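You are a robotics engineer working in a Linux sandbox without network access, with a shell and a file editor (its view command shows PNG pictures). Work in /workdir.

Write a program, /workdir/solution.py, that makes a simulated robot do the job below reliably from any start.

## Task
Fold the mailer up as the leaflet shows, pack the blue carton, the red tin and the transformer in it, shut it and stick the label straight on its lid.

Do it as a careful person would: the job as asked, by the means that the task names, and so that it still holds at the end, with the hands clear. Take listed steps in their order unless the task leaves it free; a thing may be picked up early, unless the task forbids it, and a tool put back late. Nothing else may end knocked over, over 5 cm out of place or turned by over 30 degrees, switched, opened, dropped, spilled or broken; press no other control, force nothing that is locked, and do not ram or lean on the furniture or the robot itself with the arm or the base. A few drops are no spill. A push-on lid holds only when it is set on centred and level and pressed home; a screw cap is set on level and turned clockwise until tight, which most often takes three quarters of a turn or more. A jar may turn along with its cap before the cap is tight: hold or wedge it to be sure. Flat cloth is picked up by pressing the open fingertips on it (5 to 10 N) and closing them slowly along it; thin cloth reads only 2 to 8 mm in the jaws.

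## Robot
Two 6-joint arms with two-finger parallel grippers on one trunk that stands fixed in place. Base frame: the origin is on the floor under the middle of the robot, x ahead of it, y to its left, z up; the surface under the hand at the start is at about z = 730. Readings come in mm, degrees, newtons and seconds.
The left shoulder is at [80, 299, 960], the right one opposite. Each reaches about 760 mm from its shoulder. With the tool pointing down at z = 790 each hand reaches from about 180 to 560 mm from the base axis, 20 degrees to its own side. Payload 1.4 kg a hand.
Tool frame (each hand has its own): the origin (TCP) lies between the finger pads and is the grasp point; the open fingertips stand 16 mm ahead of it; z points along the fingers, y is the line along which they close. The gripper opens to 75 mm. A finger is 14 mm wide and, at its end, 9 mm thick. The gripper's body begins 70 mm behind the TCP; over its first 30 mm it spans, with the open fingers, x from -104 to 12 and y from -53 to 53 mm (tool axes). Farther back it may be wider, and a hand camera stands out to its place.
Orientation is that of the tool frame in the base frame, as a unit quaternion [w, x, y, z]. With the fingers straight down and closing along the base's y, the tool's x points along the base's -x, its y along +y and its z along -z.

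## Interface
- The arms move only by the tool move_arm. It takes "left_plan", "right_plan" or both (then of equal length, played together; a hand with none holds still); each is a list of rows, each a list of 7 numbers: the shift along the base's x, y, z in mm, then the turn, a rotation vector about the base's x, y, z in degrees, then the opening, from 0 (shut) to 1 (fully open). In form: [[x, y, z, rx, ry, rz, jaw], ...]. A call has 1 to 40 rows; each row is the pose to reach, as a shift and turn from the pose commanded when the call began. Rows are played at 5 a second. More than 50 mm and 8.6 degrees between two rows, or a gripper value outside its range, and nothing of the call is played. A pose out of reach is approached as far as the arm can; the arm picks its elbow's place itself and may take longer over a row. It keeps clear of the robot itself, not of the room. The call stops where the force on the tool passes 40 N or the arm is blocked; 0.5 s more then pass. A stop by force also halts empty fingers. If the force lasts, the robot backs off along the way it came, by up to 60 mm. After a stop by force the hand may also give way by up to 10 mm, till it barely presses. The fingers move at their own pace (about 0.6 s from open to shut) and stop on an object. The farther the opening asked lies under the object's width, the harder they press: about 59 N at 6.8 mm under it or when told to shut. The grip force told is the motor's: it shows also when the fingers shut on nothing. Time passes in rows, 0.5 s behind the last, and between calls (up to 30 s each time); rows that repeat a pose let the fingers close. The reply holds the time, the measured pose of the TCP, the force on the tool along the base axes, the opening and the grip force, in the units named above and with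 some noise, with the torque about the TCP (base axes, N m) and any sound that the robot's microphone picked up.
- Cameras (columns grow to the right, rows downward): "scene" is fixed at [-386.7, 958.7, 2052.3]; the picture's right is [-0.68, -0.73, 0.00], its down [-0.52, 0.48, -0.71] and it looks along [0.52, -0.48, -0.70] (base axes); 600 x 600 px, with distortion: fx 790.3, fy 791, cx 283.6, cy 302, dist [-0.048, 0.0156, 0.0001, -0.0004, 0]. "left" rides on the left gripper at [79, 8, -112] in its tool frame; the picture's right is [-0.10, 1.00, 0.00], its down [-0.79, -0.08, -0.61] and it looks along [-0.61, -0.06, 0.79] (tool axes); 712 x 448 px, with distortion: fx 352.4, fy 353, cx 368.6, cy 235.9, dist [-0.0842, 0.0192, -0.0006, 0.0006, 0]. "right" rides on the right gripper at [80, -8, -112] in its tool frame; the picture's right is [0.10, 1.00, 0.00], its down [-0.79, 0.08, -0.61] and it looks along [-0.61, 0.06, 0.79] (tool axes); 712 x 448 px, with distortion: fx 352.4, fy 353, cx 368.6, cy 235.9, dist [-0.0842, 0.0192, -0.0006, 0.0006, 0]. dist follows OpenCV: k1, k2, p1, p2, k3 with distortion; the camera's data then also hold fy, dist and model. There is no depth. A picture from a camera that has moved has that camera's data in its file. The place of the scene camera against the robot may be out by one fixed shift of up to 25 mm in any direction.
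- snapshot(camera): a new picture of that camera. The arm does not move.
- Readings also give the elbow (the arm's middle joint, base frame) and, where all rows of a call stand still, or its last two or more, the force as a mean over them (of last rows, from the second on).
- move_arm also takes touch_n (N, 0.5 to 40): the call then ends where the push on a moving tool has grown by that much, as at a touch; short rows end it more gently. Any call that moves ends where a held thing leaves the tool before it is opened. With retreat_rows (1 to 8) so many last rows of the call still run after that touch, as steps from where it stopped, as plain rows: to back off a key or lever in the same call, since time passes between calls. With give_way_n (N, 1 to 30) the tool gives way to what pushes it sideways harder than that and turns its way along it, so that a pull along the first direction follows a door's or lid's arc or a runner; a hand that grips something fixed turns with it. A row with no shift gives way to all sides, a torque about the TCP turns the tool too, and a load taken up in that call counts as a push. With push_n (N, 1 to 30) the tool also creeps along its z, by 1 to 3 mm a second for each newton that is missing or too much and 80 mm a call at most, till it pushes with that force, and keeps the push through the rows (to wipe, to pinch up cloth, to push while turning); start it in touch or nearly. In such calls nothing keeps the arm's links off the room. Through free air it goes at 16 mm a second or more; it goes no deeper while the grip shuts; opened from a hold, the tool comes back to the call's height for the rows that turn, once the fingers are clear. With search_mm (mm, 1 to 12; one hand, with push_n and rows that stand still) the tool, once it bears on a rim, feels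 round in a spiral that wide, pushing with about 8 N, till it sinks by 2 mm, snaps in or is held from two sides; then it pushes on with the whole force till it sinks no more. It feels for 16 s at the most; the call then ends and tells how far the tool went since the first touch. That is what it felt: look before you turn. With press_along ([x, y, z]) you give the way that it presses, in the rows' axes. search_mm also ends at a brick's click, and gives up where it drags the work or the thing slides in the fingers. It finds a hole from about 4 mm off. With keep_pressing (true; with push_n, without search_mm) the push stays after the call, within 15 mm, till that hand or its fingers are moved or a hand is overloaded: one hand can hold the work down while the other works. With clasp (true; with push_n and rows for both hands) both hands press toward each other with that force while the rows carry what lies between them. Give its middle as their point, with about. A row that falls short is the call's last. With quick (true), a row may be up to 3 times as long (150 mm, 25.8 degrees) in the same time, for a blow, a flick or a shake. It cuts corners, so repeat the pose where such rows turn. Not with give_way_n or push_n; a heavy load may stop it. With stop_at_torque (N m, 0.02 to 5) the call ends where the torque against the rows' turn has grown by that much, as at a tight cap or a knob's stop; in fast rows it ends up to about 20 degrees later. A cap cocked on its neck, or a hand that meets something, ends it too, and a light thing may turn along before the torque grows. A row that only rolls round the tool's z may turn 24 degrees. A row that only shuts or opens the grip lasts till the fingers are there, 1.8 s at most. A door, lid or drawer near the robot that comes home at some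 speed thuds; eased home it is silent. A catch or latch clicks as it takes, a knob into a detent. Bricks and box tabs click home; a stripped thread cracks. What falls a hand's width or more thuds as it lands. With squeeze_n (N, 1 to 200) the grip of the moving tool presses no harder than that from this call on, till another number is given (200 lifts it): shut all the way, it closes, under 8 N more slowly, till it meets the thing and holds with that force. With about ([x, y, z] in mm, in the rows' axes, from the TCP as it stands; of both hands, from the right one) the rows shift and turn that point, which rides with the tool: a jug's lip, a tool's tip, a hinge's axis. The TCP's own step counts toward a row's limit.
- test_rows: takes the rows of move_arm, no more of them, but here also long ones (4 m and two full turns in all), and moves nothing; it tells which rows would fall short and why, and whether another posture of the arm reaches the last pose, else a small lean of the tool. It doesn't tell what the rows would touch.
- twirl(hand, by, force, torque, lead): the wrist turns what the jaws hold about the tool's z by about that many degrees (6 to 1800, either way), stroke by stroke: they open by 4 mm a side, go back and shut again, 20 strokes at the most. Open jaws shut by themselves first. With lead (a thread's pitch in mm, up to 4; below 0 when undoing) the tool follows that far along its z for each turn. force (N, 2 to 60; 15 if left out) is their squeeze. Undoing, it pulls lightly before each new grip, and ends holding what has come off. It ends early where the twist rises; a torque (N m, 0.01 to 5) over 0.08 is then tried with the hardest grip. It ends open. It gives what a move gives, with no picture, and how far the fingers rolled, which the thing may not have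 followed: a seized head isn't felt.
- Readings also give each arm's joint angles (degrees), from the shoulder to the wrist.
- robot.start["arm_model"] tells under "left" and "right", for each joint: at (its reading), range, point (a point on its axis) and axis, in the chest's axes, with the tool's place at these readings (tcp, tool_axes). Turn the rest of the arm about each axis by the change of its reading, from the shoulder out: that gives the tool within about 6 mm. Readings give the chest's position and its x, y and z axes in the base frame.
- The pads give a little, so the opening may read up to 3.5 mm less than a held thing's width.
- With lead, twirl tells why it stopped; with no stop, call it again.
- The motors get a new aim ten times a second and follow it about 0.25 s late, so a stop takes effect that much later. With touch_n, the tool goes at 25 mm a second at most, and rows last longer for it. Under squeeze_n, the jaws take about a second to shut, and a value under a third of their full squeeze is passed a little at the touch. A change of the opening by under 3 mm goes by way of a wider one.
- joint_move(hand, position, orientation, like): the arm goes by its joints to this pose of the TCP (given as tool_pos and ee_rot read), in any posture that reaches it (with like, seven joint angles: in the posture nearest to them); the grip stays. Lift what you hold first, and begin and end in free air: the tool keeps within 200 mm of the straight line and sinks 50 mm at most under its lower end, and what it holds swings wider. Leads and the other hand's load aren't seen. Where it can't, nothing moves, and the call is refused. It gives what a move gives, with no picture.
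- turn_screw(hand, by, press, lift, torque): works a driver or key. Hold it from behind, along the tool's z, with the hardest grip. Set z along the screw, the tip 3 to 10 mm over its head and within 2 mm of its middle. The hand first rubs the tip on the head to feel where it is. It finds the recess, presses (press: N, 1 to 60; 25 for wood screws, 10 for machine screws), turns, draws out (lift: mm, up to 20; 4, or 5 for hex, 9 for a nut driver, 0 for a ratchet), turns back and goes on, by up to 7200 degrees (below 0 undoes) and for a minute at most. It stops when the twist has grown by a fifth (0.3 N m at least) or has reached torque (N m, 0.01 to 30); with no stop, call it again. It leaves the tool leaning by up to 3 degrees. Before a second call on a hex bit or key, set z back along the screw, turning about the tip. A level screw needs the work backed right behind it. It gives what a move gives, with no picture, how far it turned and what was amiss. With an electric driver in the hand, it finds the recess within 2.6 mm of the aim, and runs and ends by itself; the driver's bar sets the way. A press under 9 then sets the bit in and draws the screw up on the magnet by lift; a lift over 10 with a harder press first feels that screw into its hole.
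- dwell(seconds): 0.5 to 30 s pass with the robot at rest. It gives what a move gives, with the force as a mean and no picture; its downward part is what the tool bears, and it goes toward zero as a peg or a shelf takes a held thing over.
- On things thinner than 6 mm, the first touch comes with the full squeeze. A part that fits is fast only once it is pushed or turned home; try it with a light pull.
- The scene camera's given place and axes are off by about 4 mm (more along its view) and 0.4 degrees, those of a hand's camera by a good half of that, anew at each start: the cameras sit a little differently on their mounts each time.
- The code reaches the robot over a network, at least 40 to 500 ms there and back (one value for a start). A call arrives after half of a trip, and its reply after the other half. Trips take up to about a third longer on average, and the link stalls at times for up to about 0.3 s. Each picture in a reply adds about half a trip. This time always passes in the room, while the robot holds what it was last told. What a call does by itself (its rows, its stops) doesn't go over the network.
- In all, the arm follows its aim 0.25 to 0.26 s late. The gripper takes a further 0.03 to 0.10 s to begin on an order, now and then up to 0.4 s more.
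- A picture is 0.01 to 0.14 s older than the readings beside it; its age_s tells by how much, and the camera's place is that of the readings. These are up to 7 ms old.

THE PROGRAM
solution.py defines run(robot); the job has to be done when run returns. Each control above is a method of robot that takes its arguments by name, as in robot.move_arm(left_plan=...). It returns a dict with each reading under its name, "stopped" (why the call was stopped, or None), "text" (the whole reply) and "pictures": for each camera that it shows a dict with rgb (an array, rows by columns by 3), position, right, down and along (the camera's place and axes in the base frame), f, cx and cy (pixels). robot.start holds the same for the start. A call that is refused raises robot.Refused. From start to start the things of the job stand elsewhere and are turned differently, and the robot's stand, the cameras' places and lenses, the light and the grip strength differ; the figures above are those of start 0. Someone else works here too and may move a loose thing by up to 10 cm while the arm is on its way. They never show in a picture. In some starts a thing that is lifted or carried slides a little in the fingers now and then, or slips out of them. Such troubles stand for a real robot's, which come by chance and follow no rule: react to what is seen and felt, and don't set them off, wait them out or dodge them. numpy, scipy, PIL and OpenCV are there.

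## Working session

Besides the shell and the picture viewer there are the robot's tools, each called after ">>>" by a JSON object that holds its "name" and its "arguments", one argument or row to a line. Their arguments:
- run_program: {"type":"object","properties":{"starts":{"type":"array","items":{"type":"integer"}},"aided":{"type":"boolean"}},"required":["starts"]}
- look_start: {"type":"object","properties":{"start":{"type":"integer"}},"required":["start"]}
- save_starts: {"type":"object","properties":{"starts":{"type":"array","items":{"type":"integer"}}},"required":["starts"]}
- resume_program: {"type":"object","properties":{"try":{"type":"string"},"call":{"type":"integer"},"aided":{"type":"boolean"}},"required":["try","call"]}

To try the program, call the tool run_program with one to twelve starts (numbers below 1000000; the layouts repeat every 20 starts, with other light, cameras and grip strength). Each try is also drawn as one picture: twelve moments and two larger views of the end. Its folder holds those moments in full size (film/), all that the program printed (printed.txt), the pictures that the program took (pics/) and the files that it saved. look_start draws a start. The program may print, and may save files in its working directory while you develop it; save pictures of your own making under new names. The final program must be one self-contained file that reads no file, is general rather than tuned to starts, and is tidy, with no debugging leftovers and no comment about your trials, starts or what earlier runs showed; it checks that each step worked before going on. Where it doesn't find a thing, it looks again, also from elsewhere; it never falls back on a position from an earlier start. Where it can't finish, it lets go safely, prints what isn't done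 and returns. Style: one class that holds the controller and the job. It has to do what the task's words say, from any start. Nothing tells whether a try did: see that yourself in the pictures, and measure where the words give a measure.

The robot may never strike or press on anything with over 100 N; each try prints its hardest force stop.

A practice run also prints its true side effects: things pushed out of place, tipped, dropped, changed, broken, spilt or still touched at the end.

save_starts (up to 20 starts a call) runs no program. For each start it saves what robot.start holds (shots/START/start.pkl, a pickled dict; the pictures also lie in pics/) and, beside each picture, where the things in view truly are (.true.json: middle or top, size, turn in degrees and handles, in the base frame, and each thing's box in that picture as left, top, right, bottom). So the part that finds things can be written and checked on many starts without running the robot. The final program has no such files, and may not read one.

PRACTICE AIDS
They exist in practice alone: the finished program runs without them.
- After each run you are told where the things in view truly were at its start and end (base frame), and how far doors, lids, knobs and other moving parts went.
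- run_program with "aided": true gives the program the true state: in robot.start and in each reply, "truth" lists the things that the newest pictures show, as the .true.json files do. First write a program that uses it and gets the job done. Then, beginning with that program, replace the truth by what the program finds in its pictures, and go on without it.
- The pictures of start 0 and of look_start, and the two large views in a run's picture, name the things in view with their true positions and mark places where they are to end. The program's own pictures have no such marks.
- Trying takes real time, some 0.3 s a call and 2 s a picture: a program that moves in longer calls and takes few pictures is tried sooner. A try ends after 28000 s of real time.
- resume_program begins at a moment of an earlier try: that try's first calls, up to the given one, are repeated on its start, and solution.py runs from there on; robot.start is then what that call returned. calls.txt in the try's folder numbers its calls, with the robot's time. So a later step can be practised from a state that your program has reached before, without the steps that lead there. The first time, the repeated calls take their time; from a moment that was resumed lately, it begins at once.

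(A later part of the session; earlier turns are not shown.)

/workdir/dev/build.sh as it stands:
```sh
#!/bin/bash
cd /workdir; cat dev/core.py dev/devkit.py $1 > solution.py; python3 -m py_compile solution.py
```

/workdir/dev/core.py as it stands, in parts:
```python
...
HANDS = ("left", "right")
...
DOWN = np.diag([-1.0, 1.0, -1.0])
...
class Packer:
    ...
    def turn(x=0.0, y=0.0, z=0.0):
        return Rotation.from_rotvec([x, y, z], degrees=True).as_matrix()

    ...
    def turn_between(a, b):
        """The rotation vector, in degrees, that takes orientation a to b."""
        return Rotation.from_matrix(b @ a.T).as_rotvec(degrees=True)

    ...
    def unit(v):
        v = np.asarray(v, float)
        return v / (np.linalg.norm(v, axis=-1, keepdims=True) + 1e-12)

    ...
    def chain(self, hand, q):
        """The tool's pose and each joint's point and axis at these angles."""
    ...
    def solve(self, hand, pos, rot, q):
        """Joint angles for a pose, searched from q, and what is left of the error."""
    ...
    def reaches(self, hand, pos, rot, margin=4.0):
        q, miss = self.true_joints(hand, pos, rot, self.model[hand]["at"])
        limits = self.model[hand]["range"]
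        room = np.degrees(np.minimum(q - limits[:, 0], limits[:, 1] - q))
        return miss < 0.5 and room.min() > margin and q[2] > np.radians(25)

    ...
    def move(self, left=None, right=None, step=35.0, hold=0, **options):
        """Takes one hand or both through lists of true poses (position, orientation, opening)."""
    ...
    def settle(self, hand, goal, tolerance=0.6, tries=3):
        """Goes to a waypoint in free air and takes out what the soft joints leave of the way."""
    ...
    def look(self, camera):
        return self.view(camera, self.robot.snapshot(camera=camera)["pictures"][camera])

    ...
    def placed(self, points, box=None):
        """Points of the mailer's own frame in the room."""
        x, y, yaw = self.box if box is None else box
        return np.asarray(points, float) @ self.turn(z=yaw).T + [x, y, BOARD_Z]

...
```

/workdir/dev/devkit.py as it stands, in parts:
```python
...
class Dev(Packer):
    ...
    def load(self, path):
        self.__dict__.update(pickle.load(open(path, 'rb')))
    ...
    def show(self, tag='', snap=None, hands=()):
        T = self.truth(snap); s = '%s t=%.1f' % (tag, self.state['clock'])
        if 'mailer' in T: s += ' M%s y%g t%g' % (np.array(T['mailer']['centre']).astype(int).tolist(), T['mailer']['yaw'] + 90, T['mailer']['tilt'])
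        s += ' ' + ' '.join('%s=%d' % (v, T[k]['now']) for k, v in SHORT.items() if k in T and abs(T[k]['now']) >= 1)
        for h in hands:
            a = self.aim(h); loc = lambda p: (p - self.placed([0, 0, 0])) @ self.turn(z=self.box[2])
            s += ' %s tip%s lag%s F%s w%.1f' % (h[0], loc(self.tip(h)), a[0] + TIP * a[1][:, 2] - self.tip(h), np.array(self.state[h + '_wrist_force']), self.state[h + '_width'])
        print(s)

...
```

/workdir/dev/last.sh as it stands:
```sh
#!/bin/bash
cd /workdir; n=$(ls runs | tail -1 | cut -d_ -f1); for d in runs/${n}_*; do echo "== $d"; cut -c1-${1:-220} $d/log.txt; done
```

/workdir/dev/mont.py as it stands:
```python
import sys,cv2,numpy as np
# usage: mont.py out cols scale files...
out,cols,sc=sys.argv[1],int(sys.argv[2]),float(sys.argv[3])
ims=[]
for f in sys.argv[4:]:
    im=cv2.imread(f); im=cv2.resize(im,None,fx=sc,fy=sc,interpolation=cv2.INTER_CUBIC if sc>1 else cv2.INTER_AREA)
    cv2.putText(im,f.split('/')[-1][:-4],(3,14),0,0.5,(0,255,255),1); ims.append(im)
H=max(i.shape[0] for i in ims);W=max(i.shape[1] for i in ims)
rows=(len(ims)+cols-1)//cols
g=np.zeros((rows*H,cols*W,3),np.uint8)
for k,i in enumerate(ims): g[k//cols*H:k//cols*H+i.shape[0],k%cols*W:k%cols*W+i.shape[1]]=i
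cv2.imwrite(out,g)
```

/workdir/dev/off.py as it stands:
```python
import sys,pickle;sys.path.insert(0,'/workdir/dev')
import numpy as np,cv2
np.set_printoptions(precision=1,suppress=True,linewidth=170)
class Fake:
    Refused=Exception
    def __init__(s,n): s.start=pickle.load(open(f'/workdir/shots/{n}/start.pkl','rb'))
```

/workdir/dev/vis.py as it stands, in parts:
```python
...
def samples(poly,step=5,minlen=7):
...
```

```bash
cd /workdir; python3 - <<'E'
import json,glob
for n in range(20):
    D={}
    for f in glob.glob(f'shots/{n}/pics/*.true.json'):
        for t in json.load(open(f))['things']: D[t['name']]=t
    m=D.get('mailer',{}).get('centre')
    s=f"{n} M{[int(v) for v in m[:2]] if m else None} "
    for k in('blue carton','red tin','transformer'):
        if k in D and m: s+=f" {k[:3]}({D[k]['centre'][0]-m[0]:.0f},{D[k]['centre'][1]-m[1]:.0f},{D[k]['centre'][2]:.0f}) t{D[k]['tilt']}"
    print(s)
E
grep -h -i "spares" runs/*/printed.txt | head; cat runs/014_start9/printed.txt | head
```

```text
0 M[377, 174]  blu(231,262,752) t0 red(117,262,751) t0 tra(259,131,752) t0
1 M[322, 124]  blu(201,303,752) t0 red(90,333,751) t0 tra(99,263,752) t0
2 M[324, 65]  blu(212,323,752) t0 red(309,307,746) t13 tra(259,116,752) t0
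3 M[422, 54]  blu(236,290,752) t0 red(267,192,751) t0 tra(50,302,752) t0
4 M[374, 165]  blu(205,214,752) t0 red(293,291,749) t23 tra(67,329,752) t0
5 M[324, 165]  blu(292,342,751) t15 red(206,237,751) t0 tra(282,218,752) t0
6 M[316, 61]  blu(196,324,752) t0 red(274,268,751) t0 tra(271,194,752) t0
7 M[325, 71]  blu(47,313,752) t0 red(149,224,751) t0 tra(298,303,748) t17
8 M[324, 65]  blu(88,289,752) t0 red(269,171,751) t0 tra(159,193,752) t0
9 M[324, 65]  blu(221,238,752) t0 red(46,264,751) t0 tra(221,304,752) t0
10 M[328, 58]  blu(231,344,752) t0 red(88,279,751) t0 tra(264,117,752) t0
11 M[320, 52]  blu(269,132,752) t0 red(288,321,750) t26 tra(147,196,752) t0
12 M[324, 165]  blu(225,336,752) t0 red(36,285,751) t0 tra(215,217,752) t0
13 M[374, 115]  blu(296,301,749) t16 red(140,232,751) t0 tra(75,345,752) t0
14 M[381, 110]  blu(149,312,752) t0 red(258,216,751) t0 tra(56,283,752) t0
15 M[328, 75]  blu(31,298,752) t0 red(289,270,751) t0 tra(125,188,752) t0
16 M[329, 50]  blu(150,201,752) t0 red(264,335,751) t0 tra(118,309,752) t0
17 M[324, 165]  blu(190,308,752) t0 red(276,261,751) t0 tra(46,260,752) t0
18 M[425, 63]  blu(214,348,752) t0 red(194,193,751) t0 tra(271,137,752) t0
19 M[372, 172]  blu(240,181,752) t0 red(119,201,751) t0 tra(21,280,752) t0
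```

```bash
cd /workdir; cat >> dev/devkit.py <<'E'

c=lambda a:np.cos(np.radians(a)); s=lambda a:np.sin(np.radians(a))
def W(d,p,R,jaw=0.,local=(0,0,16)):
    R=d.turn(z=d.box[2])@R
    return d.placed(p)-R@np.array(local,float),R,jaw
E
cat > dev/e5.py <<'E'
def main(robot):
    d = Dev(robot,'/workdir/runs/012_start9/cal.pkl')
    T=d.turn
    RR=T(x=30)@DOWN; RL=T(y=-10)@T(z=-90)@DOWN; J=.5; L=(0,-37.5*J,16)
    d.move(right=[W(d,[25,-60,60],RR)],left=[W(d,[-124,45,60],RL,J,L)])
    d.settle('right',W(d,[25,-60,12],RR)); d.move(right=[W(d,[25,-60,0],RR)],step=3,hold=1)
    d.settle('left',W(d,[-124,45,6],RL,J,L)); d.move(left=[W(d,[-124,45,0],RL,J,L)],step=3,hold=1)
    d.show('down','scene',HANDS)
    d.move(left=[W(d,[-111,45,1],RL,J,L)],step=3,hold=1); d.show('push',hands=['left'])
    def edge(a,pre=7): return W(d,[-59-58.5*c(a)+pre,45,58.5*s(a)-2*min(1,a/20)+1],RL,J,L)
    for a1 in (20,40,60):
        d.move(left=[edge(a) for a in np.arange(a1-16,a1+1,4)],hold=1); d.show('at %d'%a1,hands=['left'])
    def arc(a,r=42): return W(d,[-59-r*c(a)-1.3*s(a),45,1.3+r*s(a)-1.3*c(a)],RL,J,L)
    d.move(left=[W(d,[-72,45,46],RL,J,L),arc(80)],step=4,hold=1);d.show('slide','scene',hands=['left'])
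    a0=80
    for a1 in (90,105,120,135,150):
        d.move(left=[arc(a) for a in np.arange(a0,a1+1,5)],hold=1); d.show('at %d'%a1,hands=['left'])
        a0=a1-45
        d.move(left=[arc(a) for a in np.arange(a1,a0-1,-5)],hold=1); d.show('back',hands=['left'])
    d.state=d.robot.dwell(seconds=30); d.show('wait','scene')
E
dev/build.sh dev/e5.py
```

```text
(no output)
```

>>> {"name": "resume_program", "arguments": {
  "try": "012_start9",
  "call": 41,
  "aided": true
}}

```text
start 9: the program ran to its end; ended at 60 s after 1 calls; force stops 0; side effects: none; picture: runs/015_start9/film.png
truly, at the start (base frame, mm): mailer middle [324.0, 65.0, 742.0], turned -90.0 degrees; blue carton middle [545.0, 303.0, 752.0], turned 91.0 degrees; mailer inside top [328.0, 65.0, 744.0], turned -90.0 degrees; red tin middle [370.0, 329.0, 751.0], turned -144.0 degrees; transformer middle [545.0, 369.0, 752.0], turned 177.0 degrees; label middle [492.0, -210.0, 816.0], turned -90.0 degrees; mailer right front ear middle [237.0, -51.0, 742.0], turned to -0.0 degrees (shut 90.0, open 0.0); mailer right outer wall middle [324.0, -58.0, 742.0], turned to 0.0 degrees (shut 90.0, open 0.0); mailer right wall top middle [324.0, -90.0, 742.0], turned to -0.0 degrees (shut 90.0, open 0.0); mailer right inner wall middle [324.0, -122.0, 742.0], turned to -0.0 degrees (shut 90.0, open 0.0); mailer left inner wall middle [324.0, 252.0, 742.0], turned to -0.0 degrees (shut 90.0, open 0.0); mailer front wall middle [236.0, 65.0, 742.0], turned to 0.0 degrees (shut 90.0, open 0.0); mailer left wall top middle [324.0, 220.0, 742.0], turned to -0.0 degrees (shut 90.0, open 0.0); mailer right back ear middle [411.0, -51.0, 742.0], turned to 0.0 degrees (shut 90.0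, open 0.0); mailer left outer wall middle [324.0, 187.0, 742.0], turned to 0.0 degrees (shut 90.0, open 0.0); packing board middle [394.0, 65.0, 735.0], turned -90.0 degrees
truly, at the end (base frame, mm): mailer middle [324.0, 65.0, 742.0], turned -90.0 degrees; blue carton middle [545.0, 303.0, 752.0], turned 91.0 degrees; mailer inside top [328.0, 65.0, 744.0], turned -90.0 degrees; red tin middle [370.0, 329.0, 751.0], turned -144.0 degrees; transformer middle [545.0, 369.0, 752.0], turned 177.0 degrees; label middle [492.0, -210.0, 816.0], turned -90.0 degrees; mailer right outer wall middle [324.0, -58.0, 742.0], turned to 0.0 degrees (shut 90.0, open 0.0); mailer left front ear middle [237.0, 181.0, 742.0], turned to -0.0 degrees (shut 90.0, open 0.0); mailer right wall top middle [324.0, -90.0, 742.0], turned to -0.0 degrees (shut 90.0, open 0.0); mailer right back ear middle [411.0, -51.0, 742.0], turned to 0.0 degrees (shut 90.0, open 0.0); mailer front wall middle [236.0, 65.0, 742.0], turned to 0.0 degrees (shut 90.0, open 0.0); mailer right inner wall middle [324.0, -122.0, 742.0], turned to -0.0 degrees (shut 90.0, open 0.0); mailer right front ear middle [237.0, -51.0, 742.0], turned to -0.0 degrees (shut 90.0, open 0.0); packing board middle [394.0, 65.0, 735.0], turned -90.0 degrees; mailer back wall middle [412.0, 65.0, 742.0], turned to -0.0 degrees (shut 90.0, open 0.0); mailer left outer wall middle [324.0, 187.0, 742.0], turned to 0.0 degrees (shut 90.0, open 0.0)
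truly, parts that move: mailer right front ear turns from 90 (shut) to 0 (open) degrees: -0 at the start, -0 to -0 on the way, -0 at the end; mailer right outer wall turns from 90 (shut) to 0 (open) degrees: 0 at the start, 0 to 0 on the way, 0 at the end; mailer right wall top turns from 90 (shut) to 0 (open) degrees: -0 at the start, -0 to -0 on the way, -0 at the end; mailer right inner wall turns from 90 (shut) to 0 (open) degrees: -0 at the start, -0 to -0 on the way, -0 at the end; mailer left inner wall turns from 90 (shut) to 0 (open) degrees: -0 at the start, -0 to -0 on the way, -0 at the end; mailer front wall turns from 90 (shut) to 0 (open) degrees: 0 at the start, 0 to 0 on the way, 0 at the end; mailer left wall top turns from 90 (shut) to 0 (open) degrees: -0 at the start, -0 to -0 on the way, -0 at the end; mailer right back ear turns from 90 (shut) to 0 (open) degrees: 0 at the start, 0 to 0 on the way, 0 at the end
```

```bash
cd /workdir; dev/last.sh 200
```

```text
== runs/015_start9
   ! 59.9 left SHORT: row 12 (row 12: the arm would meet the robot's body; short by 10.0 mm and 3.0 degrees)
ABORT t=59.9 M[324, 65, 742] y0 t0  l tip[-102.7   74.6   82.9] lag[0. 0. 0.] F[-0.8  1.3  0.6] w37.8 r tip[ 17.  -83.4  74.2] lag[0. 0. 0.] F[-1.3 -2.   0.1] w0.2
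Traceback (most recent call last):
  File "solution.py", line 467, in run
    try: main(robot)
  File "solution.py", line 479, in main
    d.move(right=[W(d,[25,-60,60],RR)],left=[W(d,[-124,45,60],RL,J,L)])
  File "solution.py", line 163, in move
    if not self.play(rows[:40], **options):
  File "solution.py", line 443, in play
    if not ok and getattr(self,'strict',True) and 'touch_n' not in o: self.show('ABORT', hands=HANDS); raise RuntimeError('stop')
RuntimeError: stop
```

```bash
cd /workdir; python3 dev/mont.py /tmp/a.png 2 1 shots/1/pics/000_scene.png shots/4/pics/000_scene.png; python3 - <<'E'
import pickle,numpy as np
s=pickle.load(open('shots/9/start.pkl','rb'))
for h in ('left','right'):
  m=s['arm_model'][h]
  for k,v in m.items():
    if k in('at','point','tcp','tool_axes') or k not in('range','axis'): print(k,v)
print(s['chest position'])
E
```

```text
at [-9.12, 12.4, 0.0, 95.86, 71.81, 90.41, -9.35]
point [[60.0, 300.0, -40.9], [79.8, 303.1, 0.0], [79.8, 303.1, 0.0], [135.7, 312.1, 257.8], [384.0, 352.0, 238.0], [422.9, 358.3, 164.0], [383.8, 352.3, 128.7]]
slides [False, False, False, False, False, False, False]
tcp [339.5, 353.3, -2.2]
tool_axes [[-1.0, 0.004, 0.0025], [0.004, 1.0, 0.0069], [-0.0025, 0.0069, -1.0]]
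at [45.48, 19.96, 0.0, 86.06, 73.71, 90.27, 45.21]
point [[60.0, -300.0, -40.9], [74.0, -285.7, 0.0], [74.0, -285.7, 0.0], [137.2, -221.5, 248.1], [313.9, -41.8, 238.2], [341.9, -13.4, 164.4], [314.4, -41.5, 128.9]]
slides [False, False, False, False, False, False, False]
tcp [271.3, -41.7, -2.4]
tool_axes [[-1.0, -0.0047, -0.0067], [-0.0047, 1.0, 0.0001], [0.0067, 0.0001, -1.0]]
[0.2, 0.0, 960.0]
```

View /tmp/a.png

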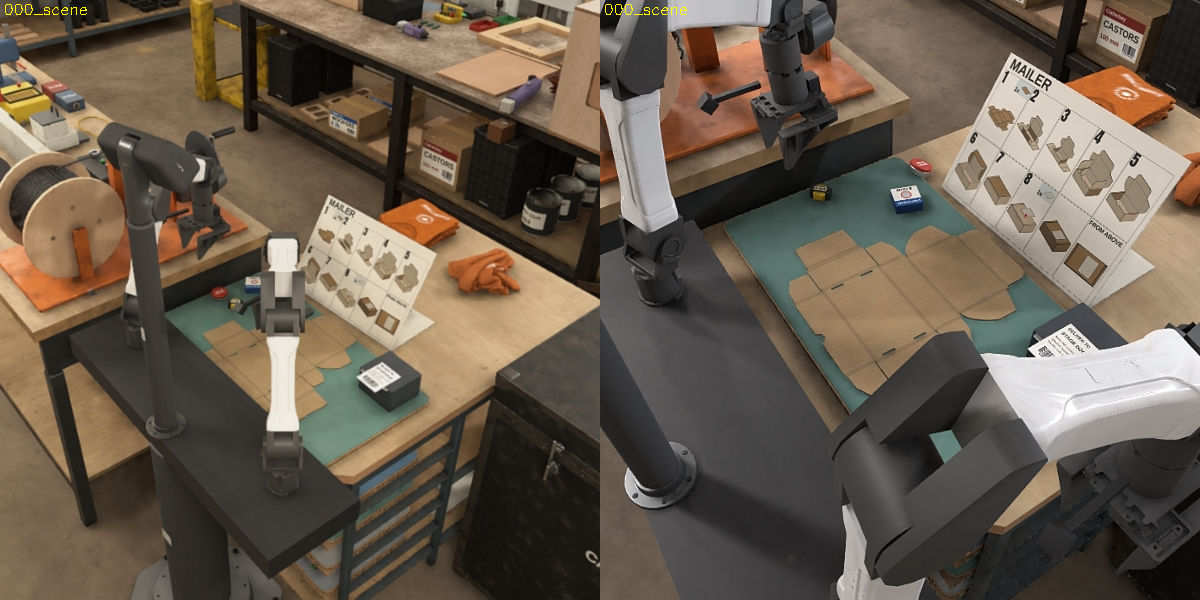

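```bash
cd /workdir; cat > dev/e6.py <<'E'
import time
def main(robot):
    d = Dev(robot)
    T=d.turn; rng=np.random.default_rng(0)
    def row(h,p,R): return [float(v) for v in (*(p-d.command[h][0]),*d.turn_between(d.command[h][1],R),d.jaw[h])]
    d.move(right=[(np.array([330,-330,1000.]),DOWN,0.)],left=[(np.array([330,250,1000.]),DOWN,0.)])
    out=[];t0=time.time()
    def rand(h,lo,hi):
        while 1:
            tilt=rng.uniform(0,60); az=rng.uniform(0,360)
            R=T(x=tilt*c(az),y=tilt*s(az))@T(z=rng.uniform(-130,130))@DOWN
            p=rng.uniform(lo,hi)
            if d.reaches(h,p,R): return p,R
    for k in range(500):
        p,R=rand('left',[170,-50,760],[300,300,860])
        r=robot.test_rows(left_plan=[row('left',p,R)])
        out.append(dict(left=(p,R),text=r['text']))
        if k<4: print(r)
    print(time.time()-t0)
    d.move(right=[(np.array([330,-200,1000.]),DOWN,0.)])
    for k in range(700):
        p,R=rand('left',[280,30,760],[450,250,860]); p2,R2=rand('right',p-[100,220,30],p+[100,-50,30])
        r=robot.test_rows(left_plan=[row('left',p,R)],right_plan=[row('right',p2,R2)])
        out.append(dict(left=(p,R),right=(p2,R2),text=r['text']))
        if k<4: print(r)
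    print(time.time()-t0)
    pickle.dump(out,open('samples.pkl','wb'))
E
dev/build.sh dev/e6.py
```

```text
(no output)
```

>>> {"name": "run_program", "arguments": {
  "starts": [9]
}}

```text
start 9: the program ran to its end; ended at 180 s after 1202 calls; force stops 0; side effects: none; picture: runs/016_start9/film.png
truly, at the start (base frame, mm): mailer middle [324.0, 65.0, 742.0], turned -90.0 degrees; blue carton middle [545.0, 303.0, 752.0], turned 91.0 degrees; mailer inside top [328.0, 65.0, 744.0], turned -90.0 degrees; red tin middle [370.0, 329.0, 751.0], turned -144.0 degrees; transformer middle [545.0, 369.0, 752.0], turned 177.0 degrees; label middle [492.0, -210.0, 816.0], turned -90.0 degrees; mailer right front ear middle [237.0, -51.0, 742.0], turned to -0.0 degrees (shut 90.0, open 0.0); mailer right outer wall middle [324.0, -58.0, 742.0], turned to 0.0 degrees (shut 90.0, open 0.0); mailer right wall top middle [324.0, -90.0, 742.0], turned to -0.0 degrees (shut 90.0, open 0.0); mailer right inner wall middle [324.0, -122.0, 742.0], turned to -0.0 degrees (shut 90.0, open 0.0); mailer left inner wall middle [324.0, 252.0, 742.0], turned to -0.0 degrees (shut 90.0, open 0.0); mailer front wall middle [236.0, 65.0, 742.0], turned to 0.0 degrees (shut 90.0, open 0.0); mailer left wall top middle [324.0, 220.0, 742.0], turned to -0.0 degrees (shut 90.0, open 0.0); mailer right back ear middle [411.0, -51.0, 742.0], turned to 0.0 degrees (shut 90.0, open 0.0); mailer left outer wall middle [324.0, 187.0, 742.0], turned to 0.0 degrees (shut 90.0, open 0.0); packing board middle [394.0, 65.0, 735.0], turned -90.0 degrees
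truly, at the end (base frame, mm): mailer middle [324.0, 65.0, 742.0], turned -90.0 degrees; blue carton middle [545.0, 303.0, 752.0], turned 91.0 degrees; mailer inside top [328.0, 65.0, 744.0], turned -90.0 degrees; red tin middle [370.0, 329.0, 751.0], turned -144.0 degrees; transformer middle [545.0, 369.0, 752.0], turned 177.0 degrees; label middle [492.0, -210.0, 816.0], turned -90.0 degrees; mailer left inner wall middle [324.0, 252.0, 742.0], turned to -0.0 degrees (shut 90.0, open 0.0); mailer left wall top middle [324.0, 220.0, 742.0], turned to -0.0 degrees (shut 90.0, open 0.0); mailer left outer wall middle [324.0, 187.0, 742.0], turned to 0.0 degrees (shut 90.0, open 0.0); mailer right inner wall middle [324.0, -122.0, 742.0], turned to -0.0 degrees (shut 90.0, open 0.0); mailer left back ear middle [411.0, 181.0, 742.0], turned to 0.0 degrees (shut 90.0, open 0.0); mailer right wall top middle [324.0, -90.0, 742.0], turned to -0.0 degrees (shut 90.0, open 0.0); mailer left front ear middle [237.0, 181.0, 742.0], turned to -0.0 degrees (shut 90.0, open 0.0); mailer right outer wall middle [324.0, -58.0, 742.0], turned to 0.0 degrees (shut 90.0, open 0.0); label feeder middle [530.0, -210.0, 778.0], turned -90.0 degrees; mailer right back ear middle [411.0, -51.0, 742.0], turned to 0.0 degrees (shut 90.0, open 0.0)
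truly, parts that move: mailer right front ear turns from 90 (shut) to 0 (open) degrees: -0 at the start, -0 to -0 on the way, -0 at the end; mailer right outer wall turns from 90 (shut) to 0 (open) degrees: 0 at the start, 0 to 0 on the way, 0 at the end; mailer right wall top turns from 90 (shut) to 0 (open) degrees: -0 at the start, -0 to -0 on the way, -0 at the end; mailer right inner wall turns from 90 (shut) to 0 (open) degrees: -0 at the start, -0 to -0 on the way, -0 at the end; mailer left inner wall turns from 90 (shut) to 0 (open) degrees: -0 at the start, -0 to -0 on the way, -0 at the end; mailer front wall turns from 90 (shut) to 0 (open) degrees: 0 at the start, 0 to 0 on the way, 0 at the end; mailer left wall top turns from 90 (shut) to 0 (open) degrees: -0 at the start, -0 to -0 on the way, -0 at the end; mailer right back ear turns from 90 (shut) to 0 (open) degrees: 0 at the start, 0 to 0 on the way, 0 at the end
```

```bash
cd /workdir; dev/last.sh 500
```

```text
== runs/016_start9
{'stopped': None, 'text': "left hand would fall short: row 1 (row 1: the arm would meet the robot's body; short by 14.0 mm and 8.0 degrees; no clear posture reaches the last pose from here)", 'left hand would fall short': "row 1 (row 1: the arm would meet the robot's body; short by 14.0 mm and 8.0 degrees; no clear posture reaches the last pose from here)", 'pictures': {}}
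{'stopped': None, 'text': "left hand would fall short: row 1 (row 1: the arm would meet the robot's body; short by 48.0 mm and 7.0 degrees; no clear posture reaches the last pose from here; it does with the tool turned by [-4.0, 29.0, -6.0] degrees about the base axes)", 'left hand would fall short': "row 1 (row 1: the arm would meet the robot's body; short by 48.0 mm and 7.0 degrees; no clear posture reaches the last pose from here; it does with the tool turned by [-4.0, 29.0, -6.0] degrees abo
{'stopped': None, 'text': "left hand would fall short: row 1 (row 1: the arm would meet the robot's body; short by 24.0 mm and 8.0 degrees; no clear posture reaches the last pose from here; it does with the tool turned by [-12.0, 4.0, 8.0] degrees about the base axes)", 'left hand would fall short': "row 1 (row 1: the arm would meet the robot's body; short by 24.0 mm and 8.0 degrees; no clear posture reaches the last pose from here; it does with the tool turned by [-12.0, 4.0, 8.0] degrees about
{'stopped': None, 'text': "left hand would fall short: row 1 (row 1: the arm would meet the robot's body; short by 12.0 mm and 6.0 degrees; no clear posture reaches the last pose from here; it does with the tool turned by [-7.0, 28.0, -7.0] degrees about the base axes)", 'left hand would fall short': "row 1 (row 1: the arm would meet the robot's body; short by 12.0 mm and 6.0 degrees; no clear posture reaches the last pose from here; it does with the tool turned by [-7.0, 28.0, -7.0] degrees abo
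102.93283820152283
{'stopped': None, 'text': 'left hand would fall short: row 1 (row 1: the arm would meet the other arm; short by 32.0 mm and 15.0 degrees; another posture of the arm reaches the last pose)\nright hand would fall short: row 1 (row 1: the arm would meet the other arm; short by 54.0 mm and 19.0 degrees; no clear posture reaches the last pose from here; it does with the tool turned by [-4.0, 13.0, -6.0] degrees about the base axes)', 'left hand would fall short': 'row 1 (row 1: the arm would meet the
{'stopped': None, 'text': 'right hand would fall short: row 1 (row 1: the arm would meet the other arm; short by 34.0 mm and 2.0 degrees; another posture of the arm reaches the last pose)', 'right hand would fall short': 'row 1 (row 1: the arm would meet the other arm; short by 34.0 mm and 2.0 degrees; another posture of the arm reaches the last pose)', 'pictures': {}}
{'stopped': None, 'text': 'every row is in reach', 'every row is in reach': '', 'pictures': {}}
{'stopped': None, 'text': 'right hand would fall short: row 1 (row 1: the arm would meet the other arm; short by 8.0 mm and 1.0 degrees; another posture of the arm reaches the last pose)', 'right hand would fall short': 'row 1 (row 1: the arm would meet the other arm; short by 8.0 mm and 1.0 degrees; another posture of the arm reaches the last pose)', 'pictures': {}}
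333.5533037185669
```

```bash
cd /workdir; cat > dev/geo.py <<'E'
import sys,pickle;sys.path.insert(0,'/workdir/dev')
from off import *
from core import *
T=Packer.turn
c=lambda a:np.cos(np.radians(a)); s=lambda a:np.sin(np.radians(a))
def tool_spheres(jaw):
    S=[]
    for sg in(-1,1):
        y=sg*37.5*jaw
        for z,x0,th in((12,-7,7.5),(5,-13,8),(-3,-21,10),(-13,-31,13),(-25,-43,16),(-38,-55,19),(-52,-85,23)):
            r=th/2
            for x in np.linspace(x0+r,7-r,int((7-x0)/th)+1): S.append((x,y+sg*r,z,r))
    n=len(S)
    for x in np.linspace(-89,-3,5):
        for y in np.linspace(-38,38,4): S.append((x,y,-80,16))
    for z in(-110,-130): S.append((-44,0,z,33))
    S+= [(88,0,-127,19),(60,0,-115,8),(35,0,-105,8),(10,0,-100,10)]
    return np.array(S),n
def spheres(p,h,q,jaw=0.):
    pos,rot,P,A=p.chain(h,q)
    S,n=tool_spheres(jaw); out=[np.c_[pos+S[:,:3]@rot.T,S[:,3]]]; lab=['finger']*n+['body']*20+['wrist']*2+['cam']*4
    def add(a,b,r,k,name):
        out.append(np.c_[np.linspace(a,b,k),np.full(k,r)]); lab.extend([name]*k)
    W=pos+rot@np.array([-44,0,-166.]); u=p.unit(P[4]-W)
    add(W+15*rot[:,2],W-5*rot[:,2],32,2,'wrist')
    add(W+45*u,W+80*u,31,3,'motor')
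    add(W+60*u,P[3]+10*u,28,3,'link4')
    add(P[3]-12*A[3],P[3]+12*A[3],34,2,'j5')
    add(P[3],P[2],30,8,'fore')
    return np.vstack(out),lab
def boxdist(S,lo,hi):
    q=np.maximum(lo-S[:,:3],S[:,:3]-hi)
    return np.linalg.norm(np.maximum(q,0),axis=1)+np.minimum(q.max(1),0)-S[:,3]
def pairdist(A,B): return np.linalg.norm(A[:,None,:3]-B[None,:,:3],axis=2)-A[:,None,3]-B[None,:,3]
def Q(p,h,pos,rot): return p.solve(h,pos,rot,p.model[h]['at'])[0]
if __name__=='__main__':
    p=Packer(Fake(9)); D=pickle.load(open('/workdir/runs/016_start9/samples.pkl','rb'))
    one=[d for d in D if 'right' not in d]
    SS=[spheres(p,'left',Q(p,'left',*d['left'])) for d in one]
    bad=np.array([("robot's body" in d['text']) and 'no clear' in d['text'] for d in one]); ok=np.array(['every row' in d['text'] for d in one])
    print(bad.sum(),ok.sum(),len(one))
    res=[]
    for x in range(120,180,5):
      for z0 in range(800,880,10):
        for z1 in range(870,930,10):
          dd=np.array([boxdist(S,np.array([-150,-450,z0]),np.array([x,450,z1])).min() for S,_ in SS])
          for m in range(0,30,4): res.append((((dd<m)&ok).sum()+((dd>=m)&bad).sum(),x,z0,z1,m))
    res.sort(); print(res[:12])
    _,x,z0,z1,m=res[0]
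    for (S,l),b,o in zip(SS,bad,ok):
        dd=boxdist(S,np.array([-150,-450,z0]),np.array([x,450,z1]))
        if (b and dd.min()>m) or (o and dd.min()<m): print('bad' if b else 'ok',l[dd.argmin()],round(dd.min()),end='; ')
    print()
    two=[d for d in D if 'right' in d]; R=[]
    for d in two:
        A,la=spheres(p,'left',Q(p,'left',*d['left']));B,lb=spheres(p,'right',Q(p,'right',*d['right']))
        M=pairdist(A,B);i,j=np.unravel_index(M.argmin(),M.shape)
        if 'every' in d['text'] or 'other arm' in d['text']: R.append((M.min(),'every' in d['text'],la[i],lb[j]))
    for lo in range(-20,70,5):
        r=[x for x in R if lo<=x[0]<lo+5]; print(lo,len(r),sum(x[1] for x in r),[x[2]+'-'+x[3] for x in r if not x[1]][:6] if lo>=15 else '')
E
python3 dev/geo.py
```

```text
131 369 500
[(np.int64(19), 160, 800, 870, 0), (np.int64(22), 160, 810, 870, 0), (np.int64(23), 160, 820, 870, 0), (np.int64(24), 155, 800, 870, 0), (np.int64(24), 155, 810, 870, 0), (np.int64(25), 155, 820, 870, 0), (np.int64(25), 160, 830, 870, 0), (np.int64(25), 165, 800, 870, 0), (np.int64(26), 165, 810, 870, 0), (np.int64(27), 155, 800, 870, 4), (np.int64(27), 155, 810, 870, 4), (np.int64(28), 155, 820, 870, 4)]
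ok cam -5; bad body 2; ok cam 0; ok body -2; ok cam -2; ok body -1; bad finger 4; ok body 0; ok cam -1; bad body 12; ok cam -5; ok body -9; ok cam -5; ok body -8; ok body -2; ok body -2; bad cam 0; bad body 2; ok cam 0; 
-20 30 11 
-15 20 4 
-10 23 9 
-5 26 12 
0 28 24 
5 22 16 
10 17 15 
15 24 21 ['finger-body', 'link4-motor', 'body-motor']
20 22 19 ['j5-cam', 'wrist-body', 'fore-j5']
25 13 12 ['body-finger']
30 14 14 []
35 21 21 []
40 15 14 ['motor-cam']
45 13 12 ['motor-body']
50 9 9 []
55 10 10 []
60 9 9 []
65 17 17 []
```

```bash
cd /workdir
sed -i 's/T(y=-10)@T(z=-90)@DOWN; J=.5/T(y=-4)@T(z=-90)@DOWN; J=1./; s/\[25,-60,/[25,-70,/g; s/RR=T(x=30)/RR=T(x=40)/; s/-124,45/-122,70/g; s/,45,/,70,/g' dev/e5.py; cat dev/e5.py | head -8; dev/build.sh dev/e5.py
cat > /tmp/t.py <<'E'
from geo import *
p=Packer(Fake(9)); M=np.array([324,65,741.])
def sp(h,pt,R,j,L=(0,0,16)): 
    pos=M+pt-R@np.array(L); return spheres(p,h,Q(p,h,pos,R),j)
B,lb=sp('right',[25,-70,0],T(x=40)@DOWN,0)
for pt in([-122,70,0],[-122,70,60],[-60,70,42],[-23,70,21]):
    A,la=sp('left',pt,T(y=-4)@T(z=-90)@DOWN,1,(0,-37.5,16))
    print(pairdist(A,B).min(),boxdist(A,np.array([-150,-450,790]),np.array([168,450,875])).min())
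E
PYTHONPATH=dev python3 /tmp/t.py
```

```text
def main(robot):
    d = Dev(robot,'/workdir/runs/012_start9/cal.pkl')
    T=d.turn
    RR=T(x=40)@DOWN; RL=T(y=-4)@T(z=-90)@DOWN; J=1.; L=(0,-37.5*J,16)
    d.move(right=[W(d,[25,-70,60],RR)],left=[W(d,[-122,70,60],RL,J,L)])
    d.settle('right',W(d,[25,-70,12],RR)); d.move(right=[W(d,[25,-70,0],RR)],step=3,hold=1)
    d.settle('left',W(d,[-122,70,6],RL,J,L)); d.move(left=[W(d,[-122,70,0],RL,J,L)],step=3,hold=1)
    d.show('down','scene',HANDS)Traceback (most recent call last):
  File "/tmp/t.py", line 1, in <module>
    from geo import *
  File "/workdir/dev/geo.py", line 2, in <module>
    from off import *
  File "/workdir/dev/off.py", line 2, in <module>
    import numpy as np,cv2
ModuleNotFoundError: No module named 'cv2'
```

```bash
cd /workdir; PYTHONPATH=dev:$PYTHONPATH python3 /tmp/t.py
```

```text
84.7084939217462 6.283058705422263
98.17755309030669 6.284266678036431
64.93717076403935 68.27936413033808
54.85923314681128 105.28256507800921
```

>>> {"name": "resume_program", "arguments": {
  "try": "012_start9",
  "call": 41,
  "aided": true
}}

```text
start 9: the program ran to its end; ended at 140 s after 29 calls; force stops 0; side effects: spares box is still touched; picture: runs/017_start9/film.png
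truly, at the start (base frame, mm): mailer middle [324.0, 65.0, 742.0], turned -90.0 degrees; blue carton middle [545.0, 303.0, 752.0], turned 91.0 degrees; mailer inside top [328.0, 65.0, 744.0], turned -90.0 degrees; red tin middle [370.0, 329.0, 751.0], turned -144.0 degrees; transformer middle [545.0, 369.0, 752.0], turned 177.0 degrees; label middle [492.0, -210.0, 816.0], turned -90.0 degrees; mailer right front ear middle [237.0, -51.0, 742.0], turned to -0.0 degrees (shut 90.0, open 0.0); mailer right outer wall middle [324.0, -58.0, 742.0], turned to 0.0 degrees (shut 90.0, open 0.0); mailer right wall top middle [324.0, -90.0, 742.0], turned to -0.0 degrees (shut 90.0, open 0.0); mailer right inner wall middle [324.0, -122.0, 742.0], turned to -0.0 degrees (shut 90.0, open 0.0); mailer left inner wall middle [324.0, 252.0, 742.0], turned to -0.0 degrees (shut 90.0, open 0.0); mailer front wall middle [236.0, 65.0, 742.0], turned to 0.0 degrees (shut 90.0, open 0.0); mailer left wall top middle [324.0, 220.0, 742.0], turned to -0.0 degrees (shut 90.0, open 0.0); mailer right back ear middle [411.0, -51.0, 742.0], turned to 0.0 degrees (shut 90.0, open 0.0); mailer left outer wall middle [324.0, 187.0, 742.0], turned to 0.0 degrees (shut 90.0, open 0.0); packing board middle [394.0, 65.0, 735.0], turned -90.0 degrees
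truly, at the end (base frame, mm): mailer middle [325.0, 67.0, 742.0], turned -90.0 degrees; blue carton middle [545.0, 303.0, 752.0], turned 91.0 degrees; mailer inside top [329.0, 67.0, 744.0], turned -90.0 degrees; red tin middle [370.0, 329.0, 751.0], turned -144.0 degrees; transformer middle [545.0, 369.0, 752.0], turned 177.0 degrees; label middle [492.0, -210.0, 816.0], turned -90.0 degrees; mailer right outer wall middle [324.0, -55.0, 742.0], turned to 0.0 degrees (shut 90.0, open 0.0); mailer right back ear middle [410.0, -49.0, 742.0], turned to 0.0 degrees (shut 90.0, open 0.0); mailer left outer wall middle [325.0, 190.0, 742.0], turned to -0.0 degrees (shut 90.0, open 0.0); mailer right wall top middle [323.0, -88.0, 742.0], turned to -0.0 degrees (shut 90.0, open 0.0); packing board middle [394.0, 65.0, 735.0], turned -90.0 degrees; mailer back wall middle [413.0, 67.0, 742.0], turned to 0.0 degrees (shut 90.0, open 0.0); mailer left wall top middle [326.0, 222.0, 742.0], turned to -0.0 degrees (shut 90.0, open 0.0); mailer left front ear middle [239.0, 184.0, 743.0], turned to -0.0 degrees (shut 90.0, open 0.0); mailer right inner wall middle [323.0, -119.0, 742.0], turned to -0.0 degrees (shut 90.0, open 0.0); mailer front wall middle [237.0, 68.0, 743.0], turned to 0.1 degrees (shut 90.0, open 0.0)
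truly, parts that move: mailer right front ear turns from 90 (shut) to 0 (open) degrees: -0 at the start, -0 to -0 on the way, 0 at the end; mailer right outer wall turns from 90 (shut) to 0 (open) degrees: 0 at the start, 0 to 0 on the way, 0 at the end; mailer right wall top turns from 90 (shut) to 0 (open) degrees: -0 at the start, -0 to -0 on the way, -0 at the end; mailer right inner wall turns from 90 (shut) to 0 (open) degrees: -0 at the start, -0 to -0 on the way, -0 at the end; mailer left inner wall turns from 90 (shut) to 0 (open) degrees: -0 at the start, -0 to -0 on the way, -0 at the end; mailer front wall turns from 90 (shut) to 0 (open) degrees: 0 at the start, 0 to 0.2 on the way, 0.1 at the end; mailer left wall top turns from 90 (shut) to 0 (open) degrees: -0 at the start, -0 to -0 on the way, -0 at the end; mailer right back ear turns from 90 (shut) to 0 (open) degrees: 0 at the start, 0 to 0 on the way, 0 at the end
```

```bash
cd /workdir; dev/last.sh 200
```

```text
== runs/017_start9
down t=70.5 M[324, 65, 742] y0 t0  l tip[-85.2  70.1   3.5] lag[ 0.6 -0.1 -0.8] F[-0.2 -1.5  5.6] w75.2 r tip[ 24.3 -68.7   6.1] lag[ 0.7 -1.3 -6.1] F[-0.9 -5.5  9.7] w0.0
push t=72.4 M[325, 66, 742] y0 t0  l tip[-78.6  71.9   3.2] lag[ 5.  -1.9  0.5] F[-1.2  0.4 -0.1] w75.3
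at 20 t=74.2 M[325, 66, 742] y0 t0  l tip[-70.9  69.1  21.1] lag[1.3 0.9 0.5] F[ 0.1  0.  -2. ] w75.3
at 40 t=76.0 M[325, 66, 742] y0 t0  l tip[-61.   68.8  38.5] lag[1.6 1.2 0.7] F[-0.5 -0.3 -1.3] w75.3
at 60 t=77.8 M[325, 66, 742] y0 t0  l tip[-45.1  68.8  51.7] lag[1.3 1.2 0.5] F[-1.6  1.4  0.4] w75.3
slide t=79.7 M[325, 66, 742] y0 t0  l tip[-32.   70.9  45.6] lag[ 1.8 -0.9 -0.6] F[-1.1  0.5  0.5] w75.3
at 90 t=81.3 M[325, 66, 742] y0 t0  l tip[-23.5  70.4  46.2] lag[ 0.6 -0.4 -0.3] F[-1.6  0.8  0.4] w75.3
back t=84.2 M[325, 66, 742] y0 t0  l tip[-51.8  70.3  33.6] lag[-0.4 -0.3 -0.9] F[0.5 0.7 1.1] w75.3
at 105 t=87.6 M[325, 66, 742] y0 t0  l tip[-13.2  70.   45.3] lag[ 1.3  0.  -0.5] F[-1.6  1.3 -0.1] w75.3
back t=90.4 M[325, 66, 742] y0 t0  l tip[-43.1  70.2  39. ] lag[-0.6 -0.2  0.7] F[ 0.3 -0.8 -0.1] w75.3
at 120 t=93.8 M[325, 66, 742] y0 t0  l tip[-3.3 71.  41.8] lag[ 1.6 -1.  -0.9] F[-1.3  0.9  1.3] w75.3
back t=96.7 M[325, 67, 742] y0 t0  l tip[-34.8  71.3  43.4] lag[ 1.  -1.3  0.7] F[ 1.3 -1.1 -0.8] w75.3
at 135 t=100.1 M[325, 67, 742] y0 t0  l tip[ 5.8 70.5 35.1] lag[ 1.4 -0.4 -0.6] F[-0.5  0.7  0.2] w75.3
back t=102.9 M[325, 67, 742] y0 t0  l tip[-21.6  69.1  45.7] lag[-1.3  0.9  0.2] F[ 2.7 -0.9 -0.8] w75.3
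at 150 t=106.3 M[325, 67, 742] y0 t0  l tip[12.4 69.4 27.4] lag[ 1.7  0.6 -1.4] F[-0.1  1.1  1. ] w75.3
back t=109.2 M[325, 67, 742] y0 t0  l tip[-10.3  70.8  44.5] lag[-1.6 -0.7  0.3] F[ 2.1 -1.  -1.9] w75.3
wait t=139.8 M[325, 67, 742] y0 t0 
```

```bash
cd /workdir; sed -i "s/'%s=%d' % (v, T\[k\]\['now'\]) for k, v in SHORT.items() if k in T and abs(T\[k\]\['now'\]) >= 1/'%s=%.3g' % (v, T[k]['now']) for k, v in SHORT.items() if k in T and abs(T[k]['now']) >= 0.5/" dev/devkit.py
cat > dev/e7.py <<'E'
def main(robot):
    d = Dev(robot,'/workdir/runs/012_start9/cal.pkl')
    T=d.turn
    RR=T(x=30)@DOWN; RL=T(y=-4)@T(z=-90)@DOWN; J=1.; L=(0,-37.5*J,16)
    d.move(right=[W(d,[25,-60,60],RR)],left=[W(d,[-122,70,60],RL,J,L)])
    d.settle('right',W(d,[25,-60,12],RR)); d.move(right=[W(d,[25,-60,-1],RR)],step=3,hold=1)
    d.show('hold','scene',HANDS)
    for pre in (8,14):
        d.settle('left',W(d,[-122,70,6],RL,J,L)); d.move(left=[W(d,[-122,70,0.5],RL,J,L)],step=3,hold=1); d.show('down',hands=['left'])
        d.move(left=[W(d,[-117.5+pre,70,1],RL,J,L)],step=3,hold=1); d.show('push %d'%pre,hands=['left'])
        if pre==8: d.look('left')
        for z in (2.5,4,6,10):
            d.move(left=[W(d,[-117.5+pre,70,z],RL,J,L)],step=1,hold=1); d.show('z %g'%z,hands=['left'])
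        d.move(left=[W(d,[-122,70,12],RL,J,L)])
    R=T(x=-3)@DOWN
    d.move(left=[W(d,[-100,100,50],RL,J),W(d,[-10,227,50],R)]); d.show('side','scene')
    for pre in (8,14):
        L=(0,-7.5,16)
        d.settle('left',W(d,[-10,220,6],R,0,L)); d.move(left=[W(d,[-10,220,.5],R,0,L)],step=3,hold=1); d.show('down',hands=['left'])
        d.move(left=[W(d,[-10,215.6-pre,1],R,0,L)],step=3,hold=1); d.show('push %d'%pre,hands=['left'])
        for z in (2.5,4,6,10,20):
            d.move(left=[W(d,[-10,215.6-pre,z],R,0,L)],step=1,hold=1); d.show('z %g'%z,hands=['left'])
        d.move(left=[W(d,[-10,222,22],R,0,L)])
E
dev/build.sh dev/e7.py
```

```text
(no output)
```

>>> {"name": "resume_program", "arguments": {
  "try": "012_start9",
  "call": 41,
  "aided": true
}}

```text
start 9: the program ran to its end; ended at 93 s after 29 calls; force stops 0; side effects: spares box is still touched; picture: runs/018_start9/film.png
truly, at the start (base frame, mm): mailer middle [324.0, 65.0, 742.0], turned -90.0 degrees; blue carton middle [545.0, 303.0, 752.0], turned 91.0 degrees; mailer inside top [328.0, 65.0, 744.0], turned -90.0 degrees; red tin middle [370.0, 329.0, 751.0], turned -144.0 degrees; transformer middle [545.0, 369.0, 752.0], turned 177.0 degrees; label middle [492.0, -210.0, 816.0], turned -90.0 degrees; mailer right front ear middle [237.0, -51.0, 742.0], turned to -0.0 degrees (shut 90.0, open 0.0); mailer right outer wall middle [324.0, -58.0, 742.0], turned to 0.0 degrees (shut 90.0, open 0.0); mailer right wall top middle [324.0, -90.0, 742.0], turned to -0.0 degrees (shut 90.0, open 0.0); mailer right inner wall middle [324.0, -122.0, 742.0], turned to -0.0 degrees (shut 90.0, open 0.0); mailer left inner wall middle [324.0, 252.0, 742.0], turned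 to -0.0 degrees (shut 90.0, open 0.0); mailer front wall middle [236.0, 65.0, 742.0], turned to 0.0 degrees (shut 90.0, open 0.0); mailer left wall top middle [324.0, 220.0, 742.0], turned to -0.0 degrees (shut 90.0, open 0.0); mailer right back ear middle [411.0, -51.0, 742.0], turned to 0.0 degrees (shut 90.0, open 0.0); mailer left outer wall middle [324.0, 187.0, 742.0], turned to 0.0 degrees (shut 90.0, open 0.0); packing board middle [394.0, 65.0, 735.0], turned -90.0 degrees
truly, at the end (base frame, mm): mailer middle [327.0, 67.0, 742.0], turned -92.0 degrees; blue carton middle [545.0, 303.0, 752.0], turned 91.0 degrees; mailer inside top [331.0, 67.0, 744.0], turned -92.0 degrees; red tin middle [370.0, 329.0, 751.0], turned -144.0 degrees; transformer middle [545.0, 369.0, 752.0], turned 177.0 degrees; label middle [492.0, -210.0, 816.0], turned -90.0 degrees; mailer left front ear middle [244.0, 186.0, 743.0], turned to 0.0 degrees (shut 90.0, open 0.0); mailer right outer wall middle [323.0, -55.0, 742.0], turned to 0.0 degrees (shut 90.0, open 0.0); mailer right back ear middle [410.0, -52.0, 742.0], turned to 0.0 degrees (shut 90.0, open 0.0); packing board middle [394.0, 65.0, 735.0], turned -90.0 degrees; mailer back wall middle [415.0, 64.0, 742.0], turned to 0.0 degrees (shut 90.0, open 0.0); mailer right wall top middle [322.0, -88.0, 742.0], turned to -0.0 degrees (shut 90.0, open 0.0); mailer front wall middle [239.0, 70.0, 743.0], turned to 1.0 degrees (shut 90.0, open 0.0); mailer left outer wall middle [330.0, 189.0, 743.0], turned to 0.0 degrees (shut 90.0, open 0.0); mailer right front ear middle [237.0, -46.0, 743.0], turned to 0.0 degrees (shut 90.0, open 0.0); mailer right inner wall middle [321.0, -120.0, 743.0], turned to -0.0 degrees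 (shut 90.0, open 0.0)
truly, parts that move: mailer right front ear turns from 90 (shut) to 0 (open) degrees: -0 at the start, -0 to -0 on the way, 0 at the end; mailer right outer wall turns from 90 (shut) to 0 (open) degrees: 0 at the start, 0 to 0 on the way, 0 at the end; mailer right wall top turns from 90 (shut) to 0 (open) degrees: -0 at the start, -0 to -0 on the way, -0 at the end; mailer right inner wall turns from 90 (shut) to 0 (open) degrees: -0 at the start, -0 to -0 on the way, -0 at the end; mailer left inner wall turns from 90 (shut) to 0 (open) degrees: -0 at the start, -0 to -0 on the way, -0 at the end; mailer front wall turns from 90 (shut) to 0 (open) degrees: 0 at the start, 0 to 1.1 on the way, 1 at the end; mailer left wall top turns from 90 (shut) to 0 (open) degrees: -0 at the start, -0 to -0 on the way, -0 at the end; mailer right back ear turns from 90 (shut) to 0 (open) degrees: 0 at the start, 0 to 0 on the way, 0 at the end
```

```bash
cd /workdir; dev/last.sh 140 | sed 's/t=[0-9.]* //; s/, 742\] y0 t0//'; ls runs/018_start9/pics
```

```text
== runs/018_start9
hold M[324, 65  l tip[-86.5  69.8  63.3] lag[ 1.9  0.2 -0.7] F[ 0.4 -0.1  0.6] w75.3 r tip[ 24.  -59.1   5.3] lag[ 1.  -0
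down M[324, 65  l tip[-85.   70.2   3.4] lag[ 0.4 -0.2 -0.2] F[-0.2  0.1  4.4] w75.3
push 8 M[325, 65  l tip[-78.1  71.9   3.8] lag[ 6.  -1.9 -0.1] F[-2.5  0.1  1. ] w75.3
z 2.5 M[325, 65  l tip[-78.2  71.7   4.4] lag[ 6.1 -1.7  0.7] F[-2.7  0.  -1.6] w75.3
z 4 M[325, 66  l tip[-75.4  71.8   6.2] lag[ 3.3 -1.8  0.5] F[-0.1 -0.6 -1.3] w75.3
z 6 M[325, 66  l tip[-74.3  70.3   7.4] lag[ 2.2 -0.3  1.2] F[ 0.1 -0.2 -1.6] w75.3
z 10 M[325, 66  l tip[-73.5  69.9  11.4] lag[1.4 0.1 1.2] F[ 0.4  0.  -1.3] w75.3
down M[325, 66  l tip[-85.7  69.9   3.4] lag[ 1.1  0.1 -0.2] F[-0.2 -0.7  1.3] w75.3
push 14 M[326, 67, 742] y-1 t0  l tip[-75.2  73.8   2.8] lag[ 9.1 -3.8  0.8] F[-3.9  2.3  0.5] w75.3
z 2.5 M[326, 67, 742] y-2 t0  l tip[-75.   73.6   3.4] lag[ 8.9 -3.6  1.8] F[-2.9  1.6 -1. ] w75.3
z 4 M[327, 67, 742] y-2 t0 F=1.1 l tip[-74.6  72.8   5.3] lag[ 8.4 -2.9  1.4] F[-0.8 -0.6 -2.3] w75.3
z 6 M[327, 67, 742] y-2 t0 F=1 l tip[-68.9  70.    8.7] lag[ 2.9  0.  -0.1] F[ 0.1 -0.9 -0.8] w75.3
z 10 M[327, 67, 742] y-2 t0 F=1 l tip[-67.4  69.2  11.4] lag[1.3 0.8 1.3] F[ 0.2 -0.1 -0.5] w75.3
   ! 92.9 left SHORT: row 2 (row 2: the arm would meet the robot's body; short by 19.0 mm and 0.0 degrees)
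ABORT M[327, 67, 742] y-2 t0 F=1 l tip[-94.3  86.5  36.3] lag[0. 0. 0.] F[ 0.3 -2.5 -2.1] w75.3 r tip[ 24.6 -57.4   5.1] lag[ 0.3 -2.
Traceback (most recent call last):
  File "solution.py", line 467, in run
    try: main(robot)
  File "solution.py", line 490, in main
    d.move(left=[W(d,[-100,100,50],RL,J),W(d,[-10,227,50],R)]); d.show('side','scene')
  File "solution.py", line 163, in move
    if not self.play(rows[:40], **options):
  File "solution.py", line 443, in play
    if not ok and getattr(self,'strict',True) and 'touch_n' not in o: self.show('ABORT', hands=HANDS); raise RuntimeError('stop')
RuntimeError: stop

060_scene.json
060_scene.png
068_left.json
068_left.png
```

```bash
cd /workdir; python3 - <<'E'
import cv2
im=cv2.imread('runs/018_start9/pics/068_left.png')
cv2.imwrite('/tmp/a.png',cv2.resize(im[180:400,200:500],None,fx=3,fy=3,interpolation=cv2.INTER_CUBIC))
E
```

```text
(no output)
```

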